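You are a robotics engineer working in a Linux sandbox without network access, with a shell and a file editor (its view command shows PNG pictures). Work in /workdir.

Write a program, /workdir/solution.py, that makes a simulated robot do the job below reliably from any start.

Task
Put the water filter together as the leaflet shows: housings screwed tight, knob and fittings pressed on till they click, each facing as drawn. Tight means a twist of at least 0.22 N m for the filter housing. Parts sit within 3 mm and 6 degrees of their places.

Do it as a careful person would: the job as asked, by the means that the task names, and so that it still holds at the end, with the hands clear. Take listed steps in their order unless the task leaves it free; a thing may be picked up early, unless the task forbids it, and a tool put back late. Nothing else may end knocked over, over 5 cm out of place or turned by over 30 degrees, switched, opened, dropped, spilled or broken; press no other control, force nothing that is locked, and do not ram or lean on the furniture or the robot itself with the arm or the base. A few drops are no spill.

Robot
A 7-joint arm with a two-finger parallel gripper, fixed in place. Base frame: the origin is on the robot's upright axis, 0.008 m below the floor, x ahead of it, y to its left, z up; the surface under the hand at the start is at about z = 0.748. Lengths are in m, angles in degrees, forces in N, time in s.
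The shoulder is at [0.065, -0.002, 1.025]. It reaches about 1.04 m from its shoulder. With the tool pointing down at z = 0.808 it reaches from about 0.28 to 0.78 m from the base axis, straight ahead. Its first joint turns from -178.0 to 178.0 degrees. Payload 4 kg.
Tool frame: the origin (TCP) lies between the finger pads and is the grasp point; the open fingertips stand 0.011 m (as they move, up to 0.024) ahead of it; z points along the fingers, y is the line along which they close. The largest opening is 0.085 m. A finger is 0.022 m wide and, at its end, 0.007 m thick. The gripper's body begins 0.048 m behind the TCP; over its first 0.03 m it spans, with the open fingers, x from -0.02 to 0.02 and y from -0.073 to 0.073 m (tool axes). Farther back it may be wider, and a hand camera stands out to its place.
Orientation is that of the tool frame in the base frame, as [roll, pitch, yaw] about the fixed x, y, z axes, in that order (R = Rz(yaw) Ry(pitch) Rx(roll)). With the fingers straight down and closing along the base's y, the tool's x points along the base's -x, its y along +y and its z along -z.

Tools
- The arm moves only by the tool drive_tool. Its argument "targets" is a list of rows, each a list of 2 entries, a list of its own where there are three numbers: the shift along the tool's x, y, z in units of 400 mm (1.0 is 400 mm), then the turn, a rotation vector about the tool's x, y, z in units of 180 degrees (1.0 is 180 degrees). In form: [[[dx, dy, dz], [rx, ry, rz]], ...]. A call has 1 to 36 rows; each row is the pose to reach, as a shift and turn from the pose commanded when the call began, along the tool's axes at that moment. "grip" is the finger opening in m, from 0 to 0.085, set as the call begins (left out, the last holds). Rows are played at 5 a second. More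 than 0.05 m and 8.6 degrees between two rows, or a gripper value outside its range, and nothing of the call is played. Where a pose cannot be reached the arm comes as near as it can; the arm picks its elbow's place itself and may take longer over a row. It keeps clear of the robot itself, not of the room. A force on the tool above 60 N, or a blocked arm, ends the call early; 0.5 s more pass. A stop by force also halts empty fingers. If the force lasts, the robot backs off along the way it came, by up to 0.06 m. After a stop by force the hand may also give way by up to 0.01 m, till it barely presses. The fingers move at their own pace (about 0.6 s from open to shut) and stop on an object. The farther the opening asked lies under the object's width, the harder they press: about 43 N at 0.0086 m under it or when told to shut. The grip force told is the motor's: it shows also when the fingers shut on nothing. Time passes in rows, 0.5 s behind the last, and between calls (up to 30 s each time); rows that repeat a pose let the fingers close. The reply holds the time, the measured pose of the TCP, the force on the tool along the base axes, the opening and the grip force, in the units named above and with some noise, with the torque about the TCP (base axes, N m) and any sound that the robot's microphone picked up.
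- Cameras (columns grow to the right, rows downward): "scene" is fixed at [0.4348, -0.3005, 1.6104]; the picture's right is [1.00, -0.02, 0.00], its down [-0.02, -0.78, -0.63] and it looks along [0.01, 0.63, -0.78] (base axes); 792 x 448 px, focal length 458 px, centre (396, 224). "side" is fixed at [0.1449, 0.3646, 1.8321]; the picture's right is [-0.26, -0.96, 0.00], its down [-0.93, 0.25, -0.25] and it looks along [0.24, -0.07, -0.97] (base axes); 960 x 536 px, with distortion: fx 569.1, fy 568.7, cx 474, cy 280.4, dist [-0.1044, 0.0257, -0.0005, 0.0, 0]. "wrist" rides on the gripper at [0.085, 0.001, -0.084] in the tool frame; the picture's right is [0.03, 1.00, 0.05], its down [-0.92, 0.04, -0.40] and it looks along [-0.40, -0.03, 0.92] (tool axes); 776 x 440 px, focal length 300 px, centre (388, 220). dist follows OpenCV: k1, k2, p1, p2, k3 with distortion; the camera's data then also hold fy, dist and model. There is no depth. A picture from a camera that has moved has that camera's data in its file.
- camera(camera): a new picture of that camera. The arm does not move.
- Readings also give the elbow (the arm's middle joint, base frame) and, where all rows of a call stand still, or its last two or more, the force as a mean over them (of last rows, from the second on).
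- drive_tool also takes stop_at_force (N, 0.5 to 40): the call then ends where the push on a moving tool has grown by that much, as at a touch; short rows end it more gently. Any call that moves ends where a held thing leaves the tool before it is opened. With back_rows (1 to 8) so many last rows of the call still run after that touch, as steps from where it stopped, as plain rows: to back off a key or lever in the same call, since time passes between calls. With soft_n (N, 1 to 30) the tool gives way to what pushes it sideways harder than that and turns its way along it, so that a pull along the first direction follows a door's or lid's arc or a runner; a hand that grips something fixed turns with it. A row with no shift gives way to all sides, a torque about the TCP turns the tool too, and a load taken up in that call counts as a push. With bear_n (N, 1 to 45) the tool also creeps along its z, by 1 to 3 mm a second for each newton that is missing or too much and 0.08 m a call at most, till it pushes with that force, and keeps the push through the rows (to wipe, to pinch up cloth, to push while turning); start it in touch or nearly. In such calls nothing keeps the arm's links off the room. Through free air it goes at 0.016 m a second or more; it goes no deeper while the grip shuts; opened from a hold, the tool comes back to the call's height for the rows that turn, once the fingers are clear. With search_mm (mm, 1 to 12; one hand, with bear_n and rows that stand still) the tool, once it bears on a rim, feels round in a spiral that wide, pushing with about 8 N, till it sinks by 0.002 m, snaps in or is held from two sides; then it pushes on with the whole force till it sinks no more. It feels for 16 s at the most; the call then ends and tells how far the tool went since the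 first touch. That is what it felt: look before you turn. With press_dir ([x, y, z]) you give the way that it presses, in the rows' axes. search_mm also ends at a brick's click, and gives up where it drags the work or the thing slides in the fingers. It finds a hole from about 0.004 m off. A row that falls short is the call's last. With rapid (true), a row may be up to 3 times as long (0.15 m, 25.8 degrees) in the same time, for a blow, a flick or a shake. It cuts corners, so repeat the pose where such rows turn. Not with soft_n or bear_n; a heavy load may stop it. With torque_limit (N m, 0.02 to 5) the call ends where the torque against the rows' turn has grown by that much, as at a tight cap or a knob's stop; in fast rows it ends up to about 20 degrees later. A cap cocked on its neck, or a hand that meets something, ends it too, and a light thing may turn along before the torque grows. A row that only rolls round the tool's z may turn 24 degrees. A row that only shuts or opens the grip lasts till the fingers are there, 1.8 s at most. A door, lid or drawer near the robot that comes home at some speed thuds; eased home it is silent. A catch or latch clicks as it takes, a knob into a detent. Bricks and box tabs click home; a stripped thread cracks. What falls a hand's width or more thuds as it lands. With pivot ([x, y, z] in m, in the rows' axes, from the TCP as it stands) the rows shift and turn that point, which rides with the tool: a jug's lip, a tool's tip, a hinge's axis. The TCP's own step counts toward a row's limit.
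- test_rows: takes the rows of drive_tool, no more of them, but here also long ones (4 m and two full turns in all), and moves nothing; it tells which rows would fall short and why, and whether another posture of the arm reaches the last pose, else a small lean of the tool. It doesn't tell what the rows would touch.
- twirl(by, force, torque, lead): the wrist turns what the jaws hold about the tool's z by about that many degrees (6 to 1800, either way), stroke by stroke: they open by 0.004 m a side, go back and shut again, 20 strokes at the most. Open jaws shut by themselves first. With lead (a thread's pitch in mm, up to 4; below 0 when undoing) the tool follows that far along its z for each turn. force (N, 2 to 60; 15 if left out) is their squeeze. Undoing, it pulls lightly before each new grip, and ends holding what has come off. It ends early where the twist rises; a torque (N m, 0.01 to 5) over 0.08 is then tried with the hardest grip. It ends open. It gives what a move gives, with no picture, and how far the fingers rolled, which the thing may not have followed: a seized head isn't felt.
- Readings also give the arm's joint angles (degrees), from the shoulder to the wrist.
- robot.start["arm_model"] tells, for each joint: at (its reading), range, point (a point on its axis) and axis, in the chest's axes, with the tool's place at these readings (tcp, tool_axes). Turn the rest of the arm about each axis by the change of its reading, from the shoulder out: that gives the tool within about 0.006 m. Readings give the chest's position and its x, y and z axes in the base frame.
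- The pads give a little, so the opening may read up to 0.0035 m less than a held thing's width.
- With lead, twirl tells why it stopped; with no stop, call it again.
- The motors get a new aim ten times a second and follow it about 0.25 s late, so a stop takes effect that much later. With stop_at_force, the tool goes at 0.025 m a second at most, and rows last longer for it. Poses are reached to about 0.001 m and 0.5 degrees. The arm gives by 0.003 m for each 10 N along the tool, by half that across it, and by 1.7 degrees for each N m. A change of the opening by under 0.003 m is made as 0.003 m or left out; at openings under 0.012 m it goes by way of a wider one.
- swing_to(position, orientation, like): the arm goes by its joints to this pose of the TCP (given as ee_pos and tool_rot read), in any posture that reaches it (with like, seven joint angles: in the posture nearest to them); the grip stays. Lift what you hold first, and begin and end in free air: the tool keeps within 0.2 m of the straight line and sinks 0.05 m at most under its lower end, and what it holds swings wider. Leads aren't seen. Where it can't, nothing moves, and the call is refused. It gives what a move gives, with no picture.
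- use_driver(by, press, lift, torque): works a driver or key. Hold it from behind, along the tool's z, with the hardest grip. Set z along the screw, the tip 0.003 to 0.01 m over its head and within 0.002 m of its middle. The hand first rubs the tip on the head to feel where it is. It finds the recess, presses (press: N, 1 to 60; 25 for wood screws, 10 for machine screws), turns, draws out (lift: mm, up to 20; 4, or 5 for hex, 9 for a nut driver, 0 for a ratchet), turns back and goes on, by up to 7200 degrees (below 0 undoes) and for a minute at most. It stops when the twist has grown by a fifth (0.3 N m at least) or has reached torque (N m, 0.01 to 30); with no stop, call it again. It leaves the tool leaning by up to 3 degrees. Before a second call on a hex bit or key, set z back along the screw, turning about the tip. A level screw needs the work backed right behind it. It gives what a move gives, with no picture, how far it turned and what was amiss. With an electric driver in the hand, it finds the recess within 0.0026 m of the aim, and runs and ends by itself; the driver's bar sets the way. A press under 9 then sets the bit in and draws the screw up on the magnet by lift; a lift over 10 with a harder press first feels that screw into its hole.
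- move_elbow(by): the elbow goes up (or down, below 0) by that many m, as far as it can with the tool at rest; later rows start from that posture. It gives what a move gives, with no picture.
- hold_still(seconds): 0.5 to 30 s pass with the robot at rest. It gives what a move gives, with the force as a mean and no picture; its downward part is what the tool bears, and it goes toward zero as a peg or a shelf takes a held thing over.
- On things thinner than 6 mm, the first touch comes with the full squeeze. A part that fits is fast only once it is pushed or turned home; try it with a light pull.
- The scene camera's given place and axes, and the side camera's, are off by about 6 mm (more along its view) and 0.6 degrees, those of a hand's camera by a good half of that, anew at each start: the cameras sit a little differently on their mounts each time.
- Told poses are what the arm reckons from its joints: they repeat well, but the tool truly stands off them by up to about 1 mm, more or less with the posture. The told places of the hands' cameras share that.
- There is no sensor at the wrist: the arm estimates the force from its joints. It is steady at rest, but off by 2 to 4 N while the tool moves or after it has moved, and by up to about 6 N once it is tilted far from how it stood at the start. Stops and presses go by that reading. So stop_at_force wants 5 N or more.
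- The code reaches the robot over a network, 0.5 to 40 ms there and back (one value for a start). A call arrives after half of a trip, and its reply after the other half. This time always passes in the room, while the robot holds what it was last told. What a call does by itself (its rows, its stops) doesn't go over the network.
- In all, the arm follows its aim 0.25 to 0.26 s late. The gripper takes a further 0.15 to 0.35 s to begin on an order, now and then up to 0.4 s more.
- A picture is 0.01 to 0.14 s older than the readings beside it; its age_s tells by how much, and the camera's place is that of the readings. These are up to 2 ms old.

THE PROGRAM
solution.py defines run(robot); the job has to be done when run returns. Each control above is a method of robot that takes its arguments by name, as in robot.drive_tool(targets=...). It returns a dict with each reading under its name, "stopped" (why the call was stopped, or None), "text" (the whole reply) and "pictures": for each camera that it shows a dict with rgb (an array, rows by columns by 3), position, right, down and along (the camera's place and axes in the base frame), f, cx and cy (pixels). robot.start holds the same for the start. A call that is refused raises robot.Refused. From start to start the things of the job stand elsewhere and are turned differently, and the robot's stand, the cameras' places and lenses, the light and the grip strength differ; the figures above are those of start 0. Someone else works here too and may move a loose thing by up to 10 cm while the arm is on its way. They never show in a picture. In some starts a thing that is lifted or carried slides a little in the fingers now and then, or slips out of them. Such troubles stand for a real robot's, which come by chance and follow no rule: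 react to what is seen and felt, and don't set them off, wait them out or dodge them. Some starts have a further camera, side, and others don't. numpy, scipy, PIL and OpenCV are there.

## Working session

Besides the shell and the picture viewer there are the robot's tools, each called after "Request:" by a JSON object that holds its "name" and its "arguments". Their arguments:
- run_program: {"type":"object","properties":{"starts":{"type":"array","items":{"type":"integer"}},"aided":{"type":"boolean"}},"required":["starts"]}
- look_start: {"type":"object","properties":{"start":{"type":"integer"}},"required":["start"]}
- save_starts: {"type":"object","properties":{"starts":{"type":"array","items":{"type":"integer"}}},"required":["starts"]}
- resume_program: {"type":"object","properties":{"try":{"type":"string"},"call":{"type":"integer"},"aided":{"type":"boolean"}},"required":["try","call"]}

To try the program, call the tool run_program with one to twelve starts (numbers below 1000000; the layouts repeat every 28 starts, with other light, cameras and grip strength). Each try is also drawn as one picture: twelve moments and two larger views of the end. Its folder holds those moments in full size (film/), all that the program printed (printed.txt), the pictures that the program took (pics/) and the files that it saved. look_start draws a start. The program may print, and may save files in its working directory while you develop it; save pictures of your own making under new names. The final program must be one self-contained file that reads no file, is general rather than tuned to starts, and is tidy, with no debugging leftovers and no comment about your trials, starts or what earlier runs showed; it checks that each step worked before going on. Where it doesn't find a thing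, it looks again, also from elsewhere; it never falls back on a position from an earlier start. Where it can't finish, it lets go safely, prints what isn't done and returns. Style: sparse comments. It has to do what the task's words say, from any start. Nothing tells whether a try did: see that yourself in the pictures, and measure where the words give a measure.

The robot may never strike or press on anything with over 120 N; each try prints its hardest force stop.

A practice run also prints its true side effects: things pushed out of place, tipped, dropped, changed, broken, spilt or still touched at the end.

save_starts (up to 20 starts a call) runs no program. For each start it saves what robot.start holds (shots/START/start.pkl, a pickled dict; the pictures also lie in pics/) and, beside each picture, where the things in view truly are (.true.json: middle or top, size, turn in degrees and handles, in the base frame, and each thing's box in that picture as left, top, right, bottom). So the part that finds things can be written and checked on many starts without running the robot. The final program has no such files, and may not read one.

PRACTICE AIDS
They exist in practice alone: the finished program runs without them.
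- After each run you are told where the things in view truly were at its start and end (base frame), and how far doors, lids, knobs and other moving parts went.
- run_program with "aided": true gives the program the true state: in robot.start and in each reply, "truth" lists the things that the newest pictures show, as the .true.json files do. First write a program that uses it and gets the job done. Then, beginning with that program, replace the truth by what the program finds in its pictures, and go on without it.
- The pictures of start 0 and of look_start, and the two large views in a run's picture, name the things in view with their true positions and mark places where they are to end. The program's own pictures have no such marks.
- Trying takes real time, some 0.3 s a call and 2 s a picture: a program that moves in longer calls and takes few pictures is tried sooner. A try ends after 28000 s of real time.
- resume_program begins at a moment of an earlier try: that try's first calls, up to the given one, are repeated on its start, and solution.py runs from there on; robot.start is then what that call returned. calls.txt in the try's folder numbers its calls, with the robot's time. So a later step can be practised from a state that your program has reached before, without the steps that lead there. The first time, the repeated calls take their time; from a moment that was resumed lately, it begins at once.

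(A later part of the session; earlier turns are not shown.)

```bash
cd /workdir && cat src/n_steps.py
```

```text
@dataclass(eq=False)
class Step:
    """Heights are those of the part's foot, in the base's mm."""
    kind: Kind
    at: np.ndarray
    mouth: float            # where it meets what takes it
    release: float          # how far down the hand brings it
    seat: float
    finish: str = "set"
    lean: float = 0.0       # the hand's best lean
    leeway: float = 14.0    # and how readily it is given up
    touch: float = 5.0      # N that count as a stop on the way in
    tilt: float = 0.0       # a ring's far side is hooked over the rim first


STEPS = ([Step(RING, at, SOCKET_TOP + 3, SOCKET_TOP - 2, PLATE_TOP, leeway=4, tilt=6) for at in SOCKETS]
         + [Step(TUBE, at, 41.5, 27.7, 27.7) for at in SOCKETS]
         + [Step(kind, at, 141.5, 27.7, 27.7, "slide", touch=9) for kind, at in zip(CARTRIDGES, SOCKETS)]
         + [Step(HOUSING, at, SOCKET_TOP, 40, 31.4, "screw", leeway=2) for at in SOCKETS]
         + [Step(CORE, PORTS[2], PORT_TOP, 29.5, 29.5),
            Step(KNOB, PORTS[2], 68, 58, 56.5, "click"),
            Step(ELBOW, PORTS[0], PORT_TOP, 31, 29.5, "click", lean=24, leeway=8),
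            Step(GAUGE, PORTS[1], PORT_TOP, 31, 29.5, "click", lean=8),
            Step(SPOUT, PORTS[3], PORT_TOP, 31, 29.5, "click")])
LEANS = range(-56, 57, 8)
FREE_HEIGHT = 0.24
STROKE = 140
PITCH = 0.0028
TIGHT = 0.42    # N m, with room for the error of the reading


class Job:
    def __init__(self, robot):
        self.robot = robot
        self.cell = Cell(robot)
        self.arm, self.kin = self.cell.arm, self.cell.arm.kin
        self.todo = list(STEPS)
        self.held = None        # in the tool's frame
        self.taken_from = None
        self.last_seen = None
        self.spin = 0.0

    def goal(self, step, z, held=None, spin=None):
        """The TCP's pose that has the held part's foot at height z over its seat."""
        base = self.cell.base
        facing = base.R @ rot_z(self.spin if spin is None else spin) @ rotvec([np.radians(step.tilt), 0, 0])
        return tool_pose(held or self.held, base.world(step.at + UP * z), facing)

    def high_goal(self, step, z):
        return self.kin.within_reach(*self.goal(step, z), self.cell.base.world(step.at + UP * z))

    @property
    def carried(self):
        return self.held.carried_to(self.arm.p, self.arm.R)

    @property
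    def foot_height(self):
        return self.cell.base.local(self.carried.p)[2]

    def plan_seating(self, step, held):
        """The (cost, spin) to seat a part with. A fallen fitting may first have to be stood up facing elsewhere."""
        base, options = self.cell.base, []
        for spin in range(0, 360, 10) if step.kind.is_round or held.lying else [0]:
            p, R = self.goal(step, step.release, held, spin)
            cost = 0.3 * (1 + R[:, 0] @ base.R[:, 1]) + 10 * bool(spin and not step.kind.is_round)
            options.append((cost + 2 * (step.finish == "screw" and abs(self.arm.wrist_turn(p, R)) > 90), p, R, spin))
        return roomiest(self.kin, options, held.width + 0.008, self.cell.cloud(), self.cell.levels[2])

    def plan(self, step, part, others):
        """The (cost, angles) of the grasp that serves best both to take the part and to seat it."""
        cell = self.cell
        cloud = np.vstack([others, surface_points(cell.base), cell.base.world(PLATE_POINTS)])
        floor = cell.floor_under(part)
        on_rails = part.kind is RING and floor == cell.levels[1] and part.p[2] > floor + 0.003
        spins = range(0, 360, 10) if part.kind.is_round else [0]
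        choices = [(abs(lean - (48 if part.lying else step.lean)) / step.leeway + 0.3 * rank, yaw, lean, roll)
                   for lean in LEANS for rank, (yaw, roll) in enumerate(part.grip.hands)]
        best = np.inf, None
        for cost, *hand in sorted(choices):
            if cost >= best[0]:
                break
            options = [(on_rails * min((wrap(spin, 180) / 15) ** 2, 8), *grasp_pose(part.spun(spin), *hand, floor), spin)
                       for spin in spins]
            taking, spin = roomiest(self.kin, options, part.width + 0.01, cloud, floor)
            if cost + taking < best[0]:
                held = as_gripped(part.spun(spin), *grasp_pose(part.spun(spin), *hand, floor))
                best = min(best, (cost + taking + self.plan_seating(step, held)[0], (spin, *hand)), key=lambda option: option[0])
        return best

    def best_plan(self, step):
        plans = [(np.inf, None, None, None)]
        for found in self.cell.loose:
            for part in found.ways_to_take() if found.kind is step.kind else []:
                cost, angles = self.plan(step, part, self.cell.cloud(found))
                plans.append((cost + 4 * (part.grip is not found.grip), angles, part, found))
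        return min(plans, key=lambda plan: plan[0])

    def next_step(self):
        """The leaflet leaves the order of the last fittings free, so one that is hemmed in can wait."""
        if self.todo[0].kind not in (ELBOW, GAUGE, SPOUT):
            return self.todo[0]
        return min(self.todo, key=lambda step: max(self.best_plan(step)[0], 1.5))

    def must(self, went_through, trouble):
        if not went_through:
            say(self.arm, trouble)
            self.check_hold()
            raise Mishap(trouble)

    def check_hold(self):
        if self.held and ("left the tool" in self.arm.reply["text"] or self.arm.width < 0.5 * self.held.width):
            self.last_seen = self.carried.p
            say(self.arm, 'lost')
            self.let_go()
            raise Mishap("it slipped from the fingers")

    def rise(self, z, pivot=None):
        p, R = self.arm.aim_p, self.arm.aim_R
        lift = UP * max(0.0, z - p[2])
        return lift[2] < 0.002 or self.arm.line(*self.kin.within_reach(p + lift, R, (p if pivot is None else pivot) + lift))

    def fetch(self, step):
        cell, arm = self.cell, self.arm
        self.rise(cell.table + FREE_HEIGHT)
        cost, angles, part, found = self.best_plan(step)
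        log('   plan', round(cost, 2), angles, show(part))
        if angles is None:
            raise Failure(f"the {step.kind.name} can't be gripped where it is")
        cell.loose.remove(found)
        self.last_seen = part.p
        part, grasp = part.spun(angles[0]), (*angles[1:], cell.floor_under(part))
        for z, move in ((cell.table + FREE_HEIGHT, arm.travel), (part.skin[:, 2].max() + 0.04, arm.line)):
            p, R = grasp_pose(part, *grasp)
            above = np.r_[p[:2] - R[:2, 2] * (0.35 * (z - p[2]) + 0.02 * part.lying), z]
            self.must(move(*self.kin.within_reach(above, R, above), grip=part.width + 0.01), "the way to it was blocked")
            view = cell.look()
            seen, quality = fit_part(part, [view], cell.blocking(part))
            log('   look', view.tag, rel(seen, part), round(quality, 2))
            self.must(quality > 0.45, "it isn't where it was")
            part = seen
        if part.kind is GAUGE and not dial_in_front(part, [view]):
            cell.loose.append(part.spun(180))
            raise Mishap("it faces the other way")
        p, R = grasp_pose(part, *grasp)
        self.must(arm.line(p + UP * 0.025, R, stop_at_force=10), "the fingers met something")
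        if not arm.line(p, stop_at_force=8):
            self.must(arm.p[2] < p[2] + 0.0025, "the fingers met something")
            arm.line(arm.p + UP * 0.0005)
        arm.grip(0)
        say(arm, '   grip')
        if abs(arm.width - part.width) > 0.0035:
            arm.grip(part.width + 0.01)
            raise Mishap("the grip missed it")
        self.held, self.taken_from = as_gripped(part, arm.p, arm.R), part
        keep('held', self.held); keep('part', part)
        way_out = part.R[:, 2] if part.R[2, 2] > 0.99 else UP
        self.must(arm.line(arm.aim_p + way_out * 0.022, step=0.006), "it didn't come up")

    def carry(self, step):
        cell, arm = self.cell, self.arm
        top = max(cell.cloud()[:, 2].max() + 0.02, cell.base.world(UP * (step.mouth + 20))[2])
        self.must(self.rise(arm.p[2] + top - self.carried.skin[:, 2].min(), self.carried.p), "it was held back")
        z = cell.base.local(UP * top)[2]
        for _ in range(3):
            spin = self.plan_seating(step, self.held)[1]
            self.must(spin is not None, "there is no room for the hand")
            self.spin = spin
            self.must(arm.travel(*self.high_goal(step, z)), "the way to the base was blocked")
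            if self.align(step, wide=True) < 12:
                break
        self.must(arm.line(*self.high_goal(step, z)), "the way to the base was blocked")

    def align(self, step, wide=False):
        """Finds the part in the fingers and the base in one picture; gives how far the aim has changed, in mm."""
        cell = self.cell
        before = cell.base.local(self.carried.p)
        view = cell.look()
        held, quality = fit_held(self.held, view, cell.blocking(self.carried, 0.04), cell.white)
        if quality > 0.3:
            self.held = held
        spread = (0.004, 0.004, 1.5) if wide else (5e-4, 5e-4, 0.01)
        if not cell.track_base([view], step.at, spread, [self.carried.hull], wide) and wide:
            self.rise(cell.table + 0.33, self.carried.p)
            views = (cell.look_at(cell.base.p, turn, 0, 0.33) for turn in (-100, 0, 100))
            self.must(any(view and cell.track_base([view], step.at, spread, [self.carried.hull], True) for view in views),
                      "the base is out of sight")
        self.arm.settle()
        return np.linalg.norm(cell.base.local(self.carried.p) - before)

    def lower(self, step, offset):
        """Goes down till the part is in or touches; says whether it is in."""
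        p, R = self.goal(step, min(self.foot_height + 2.5, step.mouth + 3))
        self.must(self.arm.line(p + offset, R), "it has jammed")
        p, R = self.goal(step, step.release - 1)
        self.arm.line(p + offset, R, step=0.004, stop_at_force=step.touch)
        say(self.arm, '   down %s %.1f' % ((offset[:2] * 1000).round(1), self.foot_height))
        self.check_hold()
        return self.foot_height < step.release + (24 if step.finish == "slide" else 4)

    def seat(self, step):
        arm = self.arm
        for radius, count in ((0, 1), (0.0007, 6), (0.0014, 10), (0.0022, 14)):
            for _ in range(3 if self.foot_height > step.mouth - 4 else 0):
                self.must(arm.line(*self.goal(step, step.mouth + 7), step=0.015, dwell=1), "it met something on its way down")
                if self.align(step) < 1.2:
                    break
            if any(self.lower(step, heading(360 * k / count) * radius) for k in range(count)):
                return
        raise Mishap("it doesn't go on")

    def slide_down(self, step):
        """A cartridge can hang on its tube by its upper cap. It slides home once nothing pushes it sideways."""
        arm, cell, held = self.arm, self.cell, self.held
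        hanging, p, R = self.carried, arm.p, arm.aim_R
        home = hanging.at(cell.base.world(step.at + UP * step.seat), hanging.R)
        self.let_go()
        for attempt in range(8 if hanging.p[2] > home.p[2] + 0.008 else 0):
            view = cell.look()
            down, up = (fit_part(part, [view], cell.blocking(part) + [cell.base], (2, 1.5))[1] for part in (home, hanging))
            log('   slide', view.tag, round(down, 2), round(up, 2))
            if down > up:
                return
            self.must(arm.line(p, R, stop_at_force=8), "the fingers met something")
            arm.grip(0)
            aside = p + heading(135 * attempt) * 0.0005
            arm.line(aside + UP * 0.004)
            arm.line(aside - UP * 0.02, step=0.004, stop_at_force=step.touch + 2 * attempt)
            self.held = held
            self.let_go()

    def square_up(self):
        """Looks at a fitting as it stands free in its port, and turns it till it faces as drawn."""
        arm, cell, held = self.arm, self.cell, self.held
        for _ in range(3):
            part, p, R = self.carried, arm.p, arm.aim_R
            self.let_go()
            seen, quality = fit_part(part.at(part.p, cell.base.R), [cell.look()], cell.blocking(part) + [cell.base])
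            self.must(arm.line(p, R, stop_at_force=10), "the fingers met something")
            arm.grip(0)
            self.held = held
            error = wrap(bearing(cell.base.R[:, 0]) - bearing(seen.R[:, 0]))
            log('   square', round(error, 1), round(quality, 2))
            if abs(error) < 1.5 or quality < 0.4:
                return
            arm.line(part.p + rot_z(error) @ (p - part.p), rot_z(error) @ R)

    def push(self, force, travel):
        """Pushes down by steps, up to that force or travel; says whether something clicked."""
        arm = self.arm
        clicks, lowest = arm.clicks, arm.p[2] - travel
        while arm.clicks == clicks and arm.force[2] < force and arm.p[2] > lowest:
            if not arm.line(arm.aim_p - UP * 0.0025, step=0.002):
                break
        say(arm, '   push %.1f' % (1000 * (lowest + travel - arm.p[2])))
        arm.line(np.r_[arm.aim_p[:2], arm.p[2]], step=0.005)
        return arm.clicks > clicks

    def press_on(self, step, spot, R, run_up):
        """Pushes on a spot of a part with the lowest edge of the shut fingers."""
        arm = self.arm
        edge = R @ [-0.0105 * np.sign(R[2, 0]) * (abs(R[2, 0]) > 0.07), 0, fingertip_reach(0)]
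        near = spot - edge + UP * 0.008
        opening = arm.width
        if not (arm.travel(near - R[:, 2] * run_up, R) and arm.line(near, step=0.02)):
            return False
        arm.grip(0)
        arm.settle()
        arm.line(near - UP * 0.014, R, step=0.003, stop_at_force=6)
        say(arm, '   on top')
        clicked = self.push(50, 0.016 if step.kind is SPOUT else 0.006)
        arm.line(near)
        arm.grip(opening)
        arm.line(near - R[:, 2] * run_up)
        return clicked

    def press_home(self, step, clicks):
        """Pushes it in by the grip, and from above if the grip slips first."""
        base = self.cell.base
        if step.kind is ELBOW:
            self.square_up()
        if self.arm.clicks == clicks:
            self.push(46, 0.004)
        part = self.carried
        self.let_go()
        if self.arm.clicks == clicks:
            if step.kind is SPOUT:
                self.rise(self.cell.table + FREE_HEIGHT)
                self.press_on(step, base.world(step.at + UP * (step.release + 53)), base.R @ tool_down(0, 36), 0.16)
            else:
                top = base.world(step.at + UP * (step.release + part.local(part.skin)[:, 2].max()))
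                self.press_on(step, top, self.arm.aim_R, 0.04)
        if self.arm.clicks == clicks:
            raise Failure(f"the {step.kind.name} didn't click")

    def screw_tight(self, step):
        """Turns the housing in strokes with a grip that slips before the base would turn."""
        arm = self.arm
        width, self.held = arm.width, None
        p = np.r_[self.cell.base.world(step.at)[:2], arm.p[2]]
        outwards = self.kin.azimuth(p)
        turned = 0.0
        arm.grip(width + 0.012)
        for _ in range(30):
            self.must(arm.line(p, tool_down(outwards + STROKE / 2), dwell=1), "the hand met something")
            arm.grip(width - 0.002)
            say(arm, '   stroke')
            sink = UP * (0.001 + PITCH * STROKE / 360)
            free = arm.line(p - sink, tool_down(outwards - STROKE / 2), torque_limit=0.3)
            stroke = STROKE / 2 - arm.wrist_turn(arm.p, arm.R)
            turned, p = turned + stroke, p - UP * PITCH * stroke / 360
            say(arm, '     %d T %.2f' % (turned, arm.twist))
            arm.grip(width + 0.012)
            if turned > (1200 if free else 600) and self.stands_twist(p, outwards, width):
                self.rise(arm.p[2] + 0.05)
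                return
        raise Failure("a housing doesn't come tight")

    def stands_twist(self, p, outwards, width):
        """Tries the housing in small steps with the hardest grip, reading the twist at rest."""
        arm = self.arm
        arm.line(p, tool_down(outwards + 20))
        arm.line(p, tool_down(outwards + 10), dwell=2)
        idle = arm.twist
        arm.grip(0)
        for _ in range(12):
            arm.line(p, rot_z(-1) @ arm.aim_R, dwell=2)
            twist = arm.twist - idle
            log('    twist %.2f' % twist)
            if twist > TIGHT:
                break
        arm.grip(width + 0.012)
        return twist > TIGHT

    def let_go(self):
        part, self.held = self.held, None
        self.arm.grip(part.width + 0.009)
        self.rise(self.arm.p[2] + 0.05)

    def seat_ring(self, seated):
        """A ring that has caught on its socket is levelled on the rim, then pushed down beside it."""
        arm, cell = self.arm, self.cell
        for attempt in range(5):
            arm.grip(0.085)
            view = cell.look()
            arm.line(arm.aim_p, rot_z(-np.copysign(60, arm.q[6])) @ arm.aim_R)
            redness, ring = ring_on_socket(seated, Finder([view, cell.look()], cell.white, seated.scale), cell.base)
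            log('   ring', view.tag, rel(ring, seated)); tru(cell, seated)
            self.must(redness > 0.6, "it missed its socket")
            if ring is seated:
                return
            outwards = self.kin.azimuth(seated.p)
            R = tool_down(outwards + wrap(bearing(ring.R[:, 2]) + 90 + (0, 0, 35, -35, 90)[attempt] - outwards, 180))
            p = seated.p + UP * fingertip_reach(0.045)
            arm.travel(p + UP * 0.05, R, grip=0.039 * seated.scale)
            arm.settle()
            arm.line(p + UP * 0.028, R)
            for opening, height in ((0.039 * seated.scale, 0.013), (0.0457 * seated.scale + 0.002, 0.005)):
                arm.line(arm.aim_p + UP * 0.002)
                arm.grip(opening)
                arm.line(p + UP * height, R, step=0.004, stop_at_force=14)
                say(arm, '   ring push %.1f' % (1000 * (arm.p[2] - p[2])))
            arm.line(p + UP * 0.06)
        raise Mishap("it is caught on its socket")

    def sits(self, step, placed, views):
        cell = self.cell
        cell.track_base(views, step.at, (0.002, 0.002, 1.0), [cell.on_base(placed).hull], len(views) > 1)
        part = cell.on_base(placed)
        seen, quality = fit_edges(lambda x: part.at(part.p + x[:3], rotvec(x[3:]) @ part.R),
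                                  [5e-4, 5e-4, 0.003, 0.01, 0.01, 1e-6 if part.kind.is_round else 0.06],
                                  views, others=cell.blocking(part) + [cell.base])
        log('   check', views[0].tag, rel(seen, part), round(quality, 2)); tru(cell, part)
        if part.kind in CARTRIDGES:
            quality = min(quality, fit_part(Part(TUBE, part.p, part.R, part.scale), views, [part], (2, 1.5))[1])
            log('   tube', round(quality, 2))
        return quality > 0.42 and np.linalg.norm(seen.p - part.p) < 0.003 and angle_between(seen.R, part.R) < 6

    def inspect(self, step):
        """Checks that the part sits in its place, from several sides if one picture leaves doubt."""
        cell = self.cell
        placed = Part(step.kind, (step.at + UP * step.seat) * cell.base.scale / 1000, np.eye(3), cell.base.scale)
        self.last_seen = cell.base.world(step.at)
        if step.kind is RING:
            self.seat_ring(cell.on_base(placed))
        elif not self.sits(step, placed, [cell.look()]):
            self.stand_back()
            self.must(self.sits(step, placed, cell.scan(self.last_seen + UP * 0.04).views), "it isn't in its place")
        cell.fitted.append(placed)

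    def stand_back(self):
        self.rise(self.cell.table + 0.27)
        self.arm.grip(0.085)

    def boards(self, sides):
        return [rot_z(side) @ self.cell.base.p * [1.15, 1.15, 1] + UP * 0.03 for side in sides]

    def search(self, kind):
        """Looks for a part that isn't where it was: near there first, then all over the table."""
        cell = self.cell
        wanted = [step.kind for step in self.todo if step.kind is kind]
        near = [] if self.last_seen is None else [([np.r_[self.last_seen[:2], cell.table + 0.02]], 0.18, 0)]
        for centres, radius, twist in near + [(self.boards((-38, 0, 38)), 0.28, -45)]:
            if sum(part.kind is kind for part in cell.loose) < len(wanted):
                self.stand_back()
                cell.survey(centres, wanted, radius, twist, strays=True)
        if not any(part.kind is kind for part in cell.loose):
            raise Failure(f"the {kind.name} wasn't found")

    def assemble(self, step):
        for _ in range(6):
            try:
                if not self.held:
                    self.search(step.kind)
                    self.fetch(step)
                self.carry(step)
                clicks = self.arm.clicks
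                self.seat(step)
                if self.spin and not step.kind.is_round:
                    self.cell.loose.append(Part(step.kind, self.cell.base.world(step.at + UP * step.release),
                                                self.carried.R, self.held.scale))
                    self.let_go()
                    continue
                if step.finish == "click":
                    self.press_home(step, clicks)
                elif step.finish == "slide":
                    self.slide_down(step)
                elif step.finish == "screw":
                    self.screw_tight(step)
                else:
                    self.let_go()
                return self.inspect(step)
            except Mishap as trouble:
                log('  MISHAP', trouble, _C[0])
                print(f"{step.kind.name}: {trouble}")
        raise Failure(f"the {step.kind.name} couldn't be put on")

    def put_back(self):
        arm = self.arm
        p, R = tool_pose(self.held, self.taken_from.p, self.taken_from.R)
        lift = self.cell.cloud()[:, 2].max() + 0.02 - self.taken_from.p[2]
        self.rise(p[2] + lift, self.carried.p)
        arm.travel(*self.kin.within_reach(p + UP * lift, R, self.taken_from.p + UP * lift))
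        arm.line(p + UP * 0.025, R, stop_at_force=8)
        arm.line(p - UP * 0.002, R, stop_at_force=6)
        self.let_go()

    def begin(self):
        cell = self.cell
        cell.find_base()
        self.stand_back()
        for sides, twist in (((-30, 30), 0), ((36, -36), -45)):
            if len(cell.loose) < len(self.todo):
                cell.survey(self.boards(sides), [step.kind for step in self.todo], twist=twist)

    def run(self):
        try:
            self.begin()
            while self.todo:
                step = self.next_step()
                log(step.kind.name, self.arm.reply['t'], 'call', calls(self))
                self.assemble(step)
                self.todo.remove(step)
            print("The water filter is put together.")
        except Failure as trouble:
            print(f"Stopped: {trouble}. Not done: {', '.join(step.kind.name for step in self.todo)}.")
            if self.held:
                self.put_back()
        self.rise(self.cell.table + 0.3)


def run(robot):
    Job(robot).run()
```

```bash
cd /workdir && cat src/d_parts.py src/e_plan.py
```

```text
BOARD_TOP = 14.5


def chain(points, radius):
    return [rod(a, b, radius) for a, b in zip(points, points[1:])]


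def circle(radius, z, count):
    return [heading(a) * radius + UP * z for a in np.linspace(0, 360, count + 1)]


def hands(yaws, rolls):
    return tuple((yaw, roll) for roll in rolls for yaw in yaws)


@dataclass
class Grip:
    width: float = 0.0
    point: tuple = (0, 0, 0)
    depth: float = 0.0              # from that point to the fingertips
    axis: tuple = (0, 0, 1)         # along which the part touches the pads
    hands: tuple = ((0, 0),)        # the hand's (yaw, roll) on it, the best first


@dataclass(eq=False)
class Kind:
    """A sort of part, in mm from the middle of its foot, facing as it does on the base."""
    name: str
    shape: list
    colour: str
    swatch: list                    # points that show its colour
    grip: Grip
    is_round: bool = True
    rest: float = 0.0               # height of its foot over the board
    falls: tuple = ((90, 0, 0),)    # the turns that lay it on its side
    other_grip: Grip = None


def cartridge(colour):
    return Kind(f"{colour} cartridge", [rod(0, 102.5, 17.1, "sab", 7.8, end_radius=17.3)], colour,
                circle(13.5, 102, 6) + [UP * z for z in (10, 25, 40, 55, 70)], Grip(34.6, (0, 0, 90), 13))


NECK = [(0, -y, z) for y, z in ((0, 54), (0, 112), (0.9, 121), (4.5, 129.3), (11.2, 135.8), (19.4, 139.9),
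                                (28.5, 141.2), (38, 141), (48, 138.6), (54.6, 131.2), (56.3, 121), (56.2, 104))]
RING_HANDS = tuple((yaw, side * roll) for roll in (10, 0, 16, 22, 28) for yaw, side in ((0, -1), (180, 1)))
RING = Kind("sealing ring", chain(circle(25.25, 2.4, 24), 2.25), "red", circle(25.2, 2.4, 12),
            Grip(4.7, (0, 25.2, 2.4), 3.5, (1, 0, 0), RING_HANDS), rest=7.3, falls=())
TUBE = Kind("core tube", [rod(0, 113, 7.35, "sabh", 4.9)], "grey", [UP * z for z in range(8, 108, 11)],
            Grip(14.6, (0, 0, 100), 16))
CARTRIDGES = [cartridge(colour) for colour in ("white", "black", "orange")]
HOUSING = Kind("filter housing", [rod(0, 14.6, 27.15, "sabh", 23.35)], "blue", circle(25.5, 11, 12),
               Grip(53.5, (0, 0, 103), 13))
HOUSING_BOWL = rod(0, 117, 27.5, "")
CORE = Kind("valve core", [rod(1.2, 14.6, 6.4, "sa"), rod(14.6, 26.4, 9.4, "sb"), rod(26.4, 38.2, 3.7, "sb")], "brass",
            circle(6, 24, 6), Grip(19.4, (0, 0, 23), 5), rest=1.0)
KNOB = Kind("knob", [rod(0, 16, 12.83, "sab"), rod(16, 18.5, 12.83, "b", end_radius=11.15)], "blue", circle(8, 10, 6),
            Grip(25.6, (0, 0, 11), 7))
ELBOW = Kind("hose elbow",
             [rod(1, 15, 4.55, "sa"), rod(15, 42.4, 9.2, "sa"), rod(42.4, 44.7, 9.2, "b", end_radius=6.55),
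              rod((-8, 0, 34.3), (-26.6, 0, 34.3), 5.3), rod((-26.6, 0, 34.3), (-34.4, 0, 34.3), 5.7, "sb", end_radius=4.2)],
             "black", [(0, 0, 22), (4, 0, 36), (0, 4, 36), (0, -4, 36)] + [(-x, 0, 34) for x in (12, 18, 24, 30)],
             Grip(18.5, (0, 0, 34), 13, hands=hands((180, 0), (0, 5, -5, 10, -10))), is_round=False, rest=1.5,
             falls=((90, 0, 0), (-90, 0, 0)), other_grip=Grip(43.6, (-12.6, 0, 34.3), 14, hands=hands((-90, 90), [0])))
GAUGE = Kind("pressure gauge",
             [rod(0, 15, 3.35, "sa"), rod(15, 29, 7.8, "sa"), rod((0, -8, 46.5), (0, 8, 46.5), 19.4, "sab"),
              rod((0, -8, 46.5), (0, -9.5, 46.5), 16.8, "b")],
             "grey", [(x, y, z) for x, z in ((-14, 47), (14, 47), (0, 61), (0, 36)) for y in (-4, 4)],
             Grip(39.0, (0, 0, 46.5), 11, (0, 1, 0), hands([-90], (0, 6, -6, 12, -12))), is_round=False, rest=1.0,
             falls=((90, 0, 0), (-90, 0, 0)), other_grip=Grip(39.0, (0, 0, 46.5), 14, (0, 1, 0), hands((-90, 90), [0])))
SPOUT = Kind("spout",
             [rod(0, 14.5, 5.2, ""), rod(14.5, 50.3, 9.6, "sab"), rod(50.3, 54, 9.6, "", end_radius=5)] + chain(NECK, 3.8),
             "chrome", circle(6, 53, 3) + NECK[2:10],
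             Grip(8.2, (0, 0, 122), 14, hands=hands((90, -90), (0, 3, -3))), is_round=False, rest=2.0,
             falls=((0, 93, 0), (0, -93, 0)), other_grip=Grip(19.2, (0, 0, 38), 14, hands=hands((0, 180), [0])))
RAILS = Kind("rails", [rod((-18, y, 0), (18, y, 0), 0) for y in (-13.5, -9.5, 9.5, 13.5)], "", [(0, 0, 0)], Grip())
BASE = Kind("filter base", PORT_SHAPES + [(*socket[:5], "sh") for socket in SOCKET_SHAPES], "blue",
            [at + point for at in PORTS for point in circle(7, 37, 4)], Grip())
SEARCH_ORDER = [HOUSING, RING, *CARTRIDGES[::-1], KNOB, CORE, TUBE, SPOUT, ELBOW, GAUGE]


class Part(Body):
    def __init__(self, kind, p, R, scale, grip=None):
        super().__init__(kind.shape, p, R, scale)
        self.kind, self.by_tint = kind, kind is RING
        self.lying = R[2, 2] < 0.5
        self.grip = grip or (self.lying and kind.other_grip) or kind.grip
        self.width = self.grip.width * scale / 1000
        self.radius = self.width / 2 + self.grip.point[1] * scale / 1000

    @property
    def grip_point(self):
        return self.world(self.grip.point)

    @property
    def hull(self):
        return Body([HOUSING_BOWL], self.p, self.R, self.scale) if self.kind is HOUSING else self

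    @property
    def skin(self):
        return surface_points(self.hull)

    def ways_to_take(self):
        """A fallen tube or cartridge can be taken by either end, a standing elbow also along its barb."""
        if self.lying and self.kind in (TUBE, *CARTRIDGES):
            return [self, self.turned(rot_z(180), self.skin.mean(0))]
        if self.kind is ELBOW and not self.lying:
            return [self, Part(ELBOW, self.p, self.R, self.scale, ELBOW.other_grip)]
        return [self]


def ramp(value, zero, one):
    return np.clip((value - zero) / (one - zero), 0, 1)


def edge_field(view):
    """Edge strength (0 to 1) times the cosine and sine of twice the edge normal's angle."""
    logs = np.log(cv2.GaussianBlur(view.rgb, (0, 0), 0.7) + 20)
    gx, gy = (cv2.Sobel(logs, -1, *order) / 8 for order in ((1, 0), (0, 1)))
    field = np.dstack([(gx * gx - gy * gy).sum(2), 2 * (gx * gy).sum(2)])
    return field / ((gx * gx + gy * gy).sum(2, keepdims=True) + 0.13 ** 2)


class Finder:
    """Looks for parts in a set of views, first by colour and then by outline."""

    def __init__(self, views, white, scale):
        self.views, self.white, self.scale = views, white, scale
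        self.fields = [edge_field(view) for view in views]

    def colour_map(self, number, colour):
        rgb = (cv2.GaussianBlur(self.views[number].rgb, (0, 0), 1.0) + 8) / self.white
        red, yellow = np.log(rgb[..., 0] / rgb[..., 1]), np.log(rgb[..., 1] / rgb[..., 2])
        bright = rgb.mean(2) / np.median(rgb[::8, ::8].mean(2))
        grey = ramp(np.abs(red + yellow), 0.3, 0.14) * ramp(np.abs(red - yellow), 0.4, 0.2)
        likeness = {
            "red": lambda: ramp(red - 0.3 * yellow, 0.27, 0.45),
            "orange": lambda: ramp(red + 0.6 * yellow, 0.42, 0.65),
            "brass": lambda: ramp(yellow, 0.45, 0.8),
            "blue": lambda: ramp(red + yellow, 0.0, -0.4),
            "grey": lambda: grey,
            "black": lambda: grey * ramp(bright, 1.25, 0.85),
            "white": lambda: ramp(np.abs(red + yellow), 0.42, 0.25) * ramp(bright, 0.6, 1.3),
            "chrome": lambda: ramp(red + yellow, -0.1, 0.05) * ramp(
                cv2.GaussianBlur(np.linalg.norm(self.fields[number], axis=2), (0, 0), 2.5), 0.1, 0.55),
        }[colour]()
        return cv2.GaussianBlur(likeness.astype(np.float32), (0, 0), 1.0)

    def colour_score(self, maps, part, shifts):
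        points = part.world(part.kind.swatch) + shifts[:, None]
        total, weight = 0.0, 0.3
        for view, image in zip(self.views, maps):
            pixels = view.project(points)
            clear = sample(view.clear, pixels)
            total, weight = total + (sample(image, pixels) * clear).mean(1), weight + clear.mean(1)
        return total / weight

    def edge_score(self, part, shifts):
        total, weight = np.zeros(len(shifts)), 0.3
        for view, field in zip(self.views, self.fields):
            if not sample(view.clear, view.project(part.world(part.kind.swatch))).any():
                continue
            points, tangents = part.outline(view)
            nx, ny = project_edges(view, part, points, tangents)[1].T
            pixels = view.project(part.world(points) + shifts[:, None])
            clear = sample(view.clear, pixels)
            along = (sample(field, pixels) * np.c_[nx * nx - ny * ny, 2 * nx * ny]).sum(2)
            total, weight = total + (along * clear).mean(1), weight + clear.mean(1)
        return total / weight

    def refine(self, part, others):
        if part.kind is RING:
            part, _ = fit_ring(part, self, np.diag([0.012, 0.012, 0.015, 0.5, 0.5, 0])[:5], others)
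        else:
            part, _ = fit_part(part, self.views, others, (6, 3, 1.5) if part.lying else (3, 2, 1.5))
        maps, still = [self.colour_map(n, part.kind.colour) for n in range(len(self.views))], np.zeros((1, 3))
        return (self.edge_score(part, still) * np.sqrt(self.colour_score(maps, part, still)))[0], part

    def find(self, kind, poses, centre, radius, taken=(), tries=10):
        """Candidates as (score, part), best first. poses lists the (rotation, foot height) it may rest in."""
        maps = [self.colour_map(n, kind.colour) for n in range(len(self.views))]
        standing_out = [image - 0.6 * cv2.blur(image, (41, 41)) for image in maps]
        cells = grid(radius, 0.004) + centre * [1, 1, 0]
        side = round(len(cells) ** 0.5)
        free = np.linalg.norm((cells - centre)[:, :2], axis=1) < radius
        for at, keep_off in taken:
            free &= np.linalg.norm((cells - at)[:, :2], axis=1) > keep_off
        scores = np.zeros((len(poses), len(cells)))
        for row, (R, z) in zip(scores, poses):
            row[free] = self.colour_score(standing_out, Part(kind, UP * z, R, self.scale), cells[free])
        best = scores.max(0)
        peaks = np.flatnonzero((best == ndimage.maximum_filter(best.reshape(side, side), 5).ravel()) & (best > 0.12))
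        shifts, found = grid(0.0075, 0.0015), []
        for peak in peaks[np.argsort(-best[peaks])][:tries]:
            options = []
            for number in np.argsort(-scores[:, peak])[:10]:
                part = Part(kind, cells[peak] + UP * poses[number][1], poses[number][0], self.scale)
                score = self.edge_score(part, shifts) * np.sqrt(self.colour_score(maps, part, shifts))
                options.append((score.max(), part.at(part.p + shifts[score.argmax()], part.R)))
            found.append(max(options, key=lambda option: option[0]))
        distinct = []
        for score, part in sorted(found, key=lambda option: -option[0]):
            if all(np.linalg.norm((part.p - other.p)[:2]) > max(0.018, 1.6 * part.radius) for _, other in distinct):
                distinct.append((score, part))
        return distinct


def grid(radius, step):
    line = np.arange(-round(radius / step), round(radius / step) + 1) * step
    return np.array([[x, y, 0] for x in line for y in line])


def standing_poses(kind, z):
    sag = rotvec([np.radians(3.5 if kind is SPOUT else 0), 0, 0])
    yaws = [0] if kind.is_round else range(0, 180 if kind is GAUGE else 360, 10 if kind is SPOUT else 15)
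    return [(rot_z(yaw) @ sag, z) for yaw in yaws]


def lying_poses(kind, floor, scale):
    fallen = [Part(kind, np.zeros(3), rotvec(np.radians(turn)), scale) for turn in kind.falls]
    return [(rot_z(yaw) @ part.R, floor - part.skin[:, 2].min()) for part in fallen for yaw in range(0, 360, 8)]


def plate_colour(views, base):
    points = base.world([[x, y, PLATE_TOP] for x in (-120, -75, 0, 75, 120) for y in (-20, -10)])
    colour = np.median(np.vstack([sample(view.rgb, view.project(points)) for view in views]), 0) + 8
    return colour / colour.mean()


def dial_in_front(gauge, views):
    """The gauge's outline is alike from both sides; only the dial is brighter than its case."""
    votes = 0.0
    for view in views:
        facing = unit(gauge.grip_point - view.eye) @ gauge.R[:, 1]
        face = view.project(gauge.world([(x, -9.5 * np.sign(facing), 46.5 + z) for x in (-8, 0, 8) for z in (-4, 5)]))
        eye = gauge.local(view.eye) - gauge.grip.point
        angles = np.arctan2(eye[0], eye[2]) + np.linspace(-0.9, 0.9, 9)
        case = view.project(gauge.world([(19.4 * np.sin(a), 0, 46.5 + 19.4 * np.cos(a)) for a in angles]))
        ratio = (np.median(sample(view.rgb, face)) + 8) / (np.percentile(sample(view.rgb, case), 35) + 8)
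        votes += facing ** 3 * sample(view.clear, face).min() * np.log(ratio / 1.35)
        log('     dial', round(facing, 2), round(ratio, 2))
    return votes > 0


def along_rails(ring, finder):
    """Spins a ring's axes so that x runs along the two rails under it; its y sides then hang free."""
    def score(part):
        return finder.edge_score(Part(RAILS, part.p, part.R, part.scale), grid(0.006, 0.001)).max()

    return max((ring.spun(deg) for deg in range(0, 180, 6)), key=score)


def ring_on_socket(seated, finder, base):
    """The likeliest way for a ring to lie on its socket (flat on the plate, on the rim or aslant), and how red it is."""
    maps = [finder.colour_map(n, RING.colour) for n in range(len(finder.views))]

    def redness(ring):
        points, values = ring.world(circle(25.25, 2.2, 48)), []
        for view, image in zip(finder.views, maps):
            sight = points[:, None] + unit(view.eye - points)[:, None] * np.arange(0.004, 0.03, 0.002)[:, None]
            pixels = view.project(points[~base.contains(sight, 0.5).any(1)])
            values += list(sample(image, pixels)[sample(view.clear, pixels) > 0.99])
        return sum(values) / (len(values) + 1)

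    middle = seated.world(UP * 2.2)
    slants = [seated.turned(rotvec(heading(yaw) * np.radians(tilt)), middle, UP * (seated.radius * np.radians(tilt) + lift))
              for tilt, lift in ((13, 0), (18, 0), (21, 0), (13, 0.005)) for yaw in range(0, 360, 15)]
    options = [(redness(seated) + 0.05, seated)] + [(redness(ring), ring) for ring in slants + [seated.at(seated.p + UP * 0.012, seated.R)]]
    log('     redness', round(options[0][0], 2), round(max(o[0] for o in options[1:]), 2))
    return max(options, key=lambda option: option[0])


def fit_part(part, views, others=(), reaches=(5, 3, 1.5)):
    tilt = 0.02 if part.kind.rest or part.lying else 0.004
    spread = [0.003, 0.003, 0.0007, tilt, tilt, 1e-6 if part.kind.is_round else 0.06, 0.06 if part.lying else 1e-6]
    return fit_edges(lambda x: part.at(part.p + x[:3], rotvec(UP * x[6]) @ part.R @ rotvec(x[3:6])),
                     spread, views, reaches, others)


class Fingers:
    """What the fingers hide, in the tool's frame."""

    def __init__(self, width):
        self.boxes = finger_boxes(width + 0.004)

    def contains(self, points, margin):
        return np.any([((points > box[0]) & (points < box[-1])).all(-1)
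                       for box in np.sort(self.boxes, axis=1)], axis=0)


def best_motion(part, points, merit, freedoms):
    """Moves the part about its grip point to where its points have most merit. A freedom is a (shift, turn) limit."""
    pivot, freedoms = part.grip_point, np.array(freedoms, float)

    def motion(x):
        twist = np.atleast_2d(x.T) @ freedoms
        return Rotation.from_rotvec(twist[:, 3:]).as_matrix(), twist[:, :3]

    def misfit(x):
        turn, shift = motion(x)
        moved = (part.world(points) - pivot) @ turn.transpose(0, 2, 1) + (pivot + shift)[:, None]
        return -merit(moved) * (1 - 0.07 * np.abs(x).sum(0))

    best = differential_evolution(misfit, [(-1, 1)] * len(freedoms), popsize=40, maxiter=80, x0=np.zeros(len(freedoms)),
                                  seed=0, vectorized=True, updating="deferred", polish=False)
    (turn,), (shift,) = motion(best.x)
    return part.turned(turn, pivot, shift)


def fit_ring(ring, finder, freedoms, hiding=()):
    """Lays a ring along the middle of the red band, then onto the band's edges."""
    bands = []
    for number, view in enumerate(finder.views):
        red, size = finder.colour_map(number, RING.colour), 0.002 * view.focal[0] / np.linalg.norm(view.eye - ring.p)
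        bands.append(cv2.GaussianBlur(red, (0, 0), 0.8 * size) - 0.8 * cv2.GaussianBlur(red, (0, 0), 4 * size))

    def merit(points):
        return sum(sample(band, view.project(points)).mean(1) for view, band in zip(finder.views, bands))

    rough = best_motion(ring, circle(25.2, 2.4, 48), merit, freedoms)
    return fit_edges(lambda x: rough.turned(rotvec(rough.R[:, :2] @ x[3:]), rough.p, x[:3]), [0.001] * 3 + [0.03] * 2,
                     finder.views, (2.5, 2, 1.5), hiding)


def fit_held(held, view, others, white):
    """Where the part sits in the fingers: it can shift and pivot between the pads and roll about its gripped axis."""
    picture = in_hand([view])
    hiding = [Fingers(view.hand[2])] + [other.seen_from(*view.hand[:2]) for other in others]
    axis = held.R @ held.grip.axis
    freedoms = [(0.008, 0, 0, 0, 0, 0), (0, 0, 0.012, 0, 0, 0), (0, 0, 0, 0, 0.3, 0)]
    if held.kind is RING:
        fit = fit_ring(held, Finder([picture], white, held.scale), freedoms + [(0, 0.003, 0, 0, 0, 0), (0, 0, 0, *axis * 0.7)], hiding)
        log('     held', rel(fit[0], held), round(fit[1], 2))
        return fit
    roll = 1e-6 if held.kind.is_round else 0.45
    field = cv2.GaussianBlur(edge_field(picture), (0, 0), 1.5)
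    points, tangents = held.outline(picture, hiding)
    nx, ny = project_edges(picture, held, points, tangents)[1].T

    def merit(moved):
        return (sample(field, picture.project(moved)) * np.c_[nx * nx - ny * ny, 2 * nx * ny]).sum(2).mean(1)

    def polish(start):
        def build(x):
            return start.turned(rotvec(x[3:6] + axis * x[6]), start.grip_point, x[:3])
        return fit_edges(build, [1e-3, 2e-4, 3e-4, 0.004, 0.015, 0.004, roll / 6], [picture], (3, 2, 1.5), hiding)

    near, far = polish(held), polish(best_motion(held, points, merit, freedoms + [(0, 0, 0, *axis * roll)]))
    log('     held', rel(near[0], held), round(near[1], 2), rel(far[0], held), round(far[1], 2))
    return far if far[1] > max(near[1] + 0.13, 0.45) else near


def hand_boxes(width):
    """The room the hand takes, as (low, high) corners over x, |y| and z of the tool."""
    tip, half = fingertip_reach(width), width / 2
    return np.array([
        [(-0.011, half, tip - 0.038), (0.011, half + 0.0075, tip)],
        [(-0.008, half, tip - 0.038), (0.008, half + 0.015, tip - 0.006)],
        [(-0.0195, min(half, 0.018), -0.048), (0.0195, half + 0.03, tip - 0.036)],
        [(-0.02, 0, -0.08), (0.02, 0.064 + 0.2 * half, -0.045)],
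        [(-0.038, 0, -0.11), (0.038, 0.064, -0.078)],
        [(-0.047, 0, -0.3), (0.08, 0.047, -0.11)],
        [(0.03, 0, -0.12), (0.11, 0.025, -0.072)]])


def clearance(p, R, width, cloud, floor):
    """The hand's distance from the nearest point of the cloud; 0 where it reaches under the floor."""
    boxes = hand_boxes(width)
    corners = np.vstack([box_corners(*box.T) for box in boxes])
    if p[2] + min((corners @ R[2]).min(), (corners * [1, -1, 1] @ R[2]).min()) < floor:
        return 0.0
    local = (cloud - p) @ R
    local[:, 1] = np.abs(local[:, 1])
    outside = np.maximum(np.maximum(boxes[:, None, 0] - local, local - boxes[:, None, 1]), 0)
    return np.sqrt((outside ** 2).sum(-1).min(initial=1.0))


def grasp_pose(part, yaw, lean, roll, floor):
    """The TCP's pose on a part, with the fingertips kept off the floor; the angles are in the part's axes."""
    R = part.R @ tool_down(yaw, lean) @ rotvec([np.radians(roll), 0, 0])
    reach, depth = fingertip_reach(part.width), part.grip.depth / 1000
    p = part.grip_point - R[:, 2] * (reach - depth + 0.0055 * abs(np.sin(np.radians(lean))))
    lowest = p[2] + R[2, 2] * reach - np.abs(R[2, :2]) @ [0.011, part.width / 2 + 0.0125]
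    return p + UP * np.clip(floor + 0.0005 - lowest, 0, 0.7 * depth), R


def as_gripped(part, p, R):
    """The part in the tool's frame, once the pads have centred and squared it."""
    held = part.seen_from(p, R)
    axis = held.R @ held.grip.axis
    return held.turned(rotvec(np.cross(axis, unit(axis * [1, 0, 1]))), held.grip_point, held.grip_point * [0, -1, 0])


def tool_pose(held, foot, facing):
    R = facing @ held.R.T
    return foot - R @ held.p, R


def roomiest(kin, options, width, cloud, floor):
    """Of the options (cost, p, R, label), the one within reach that leaves the hand most room: (cost, label)."""
    rated = []
    for cost, p, R, label in options:
        near = cloud[np.linalg.norm((cloud - p + 0.1 * R[:, 2])[:, :2], axis=1) < 0.22]
        gap = min(clearance(p + UP * z, R, width, near, floor) for z in (0, 0.05)) if R[2, 2] < -0.5 else 0.0
        if gap > 0.0005:
            rated.append((cost + 8 * ramp(gap, 0.014, 0) ** 2, p, R, label))
    best = np.inf, None
    for cost, p, R, label in sorted(rated, key=lambda option: option[0]):
        if cost >= best[0]:
            break
        q = kin.posture(p + UP * 0.025, R)
        if q is not None and kin.posture(p, R) is not None:
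            cost += 0.3 * ramp(abs(q[6]), 60, 160) + 0.7 * bool(q[2]) + ramp(q[3], 30, 8)
            best = min(best, (cost, label), key=lambda option: option[0])
    return best
```

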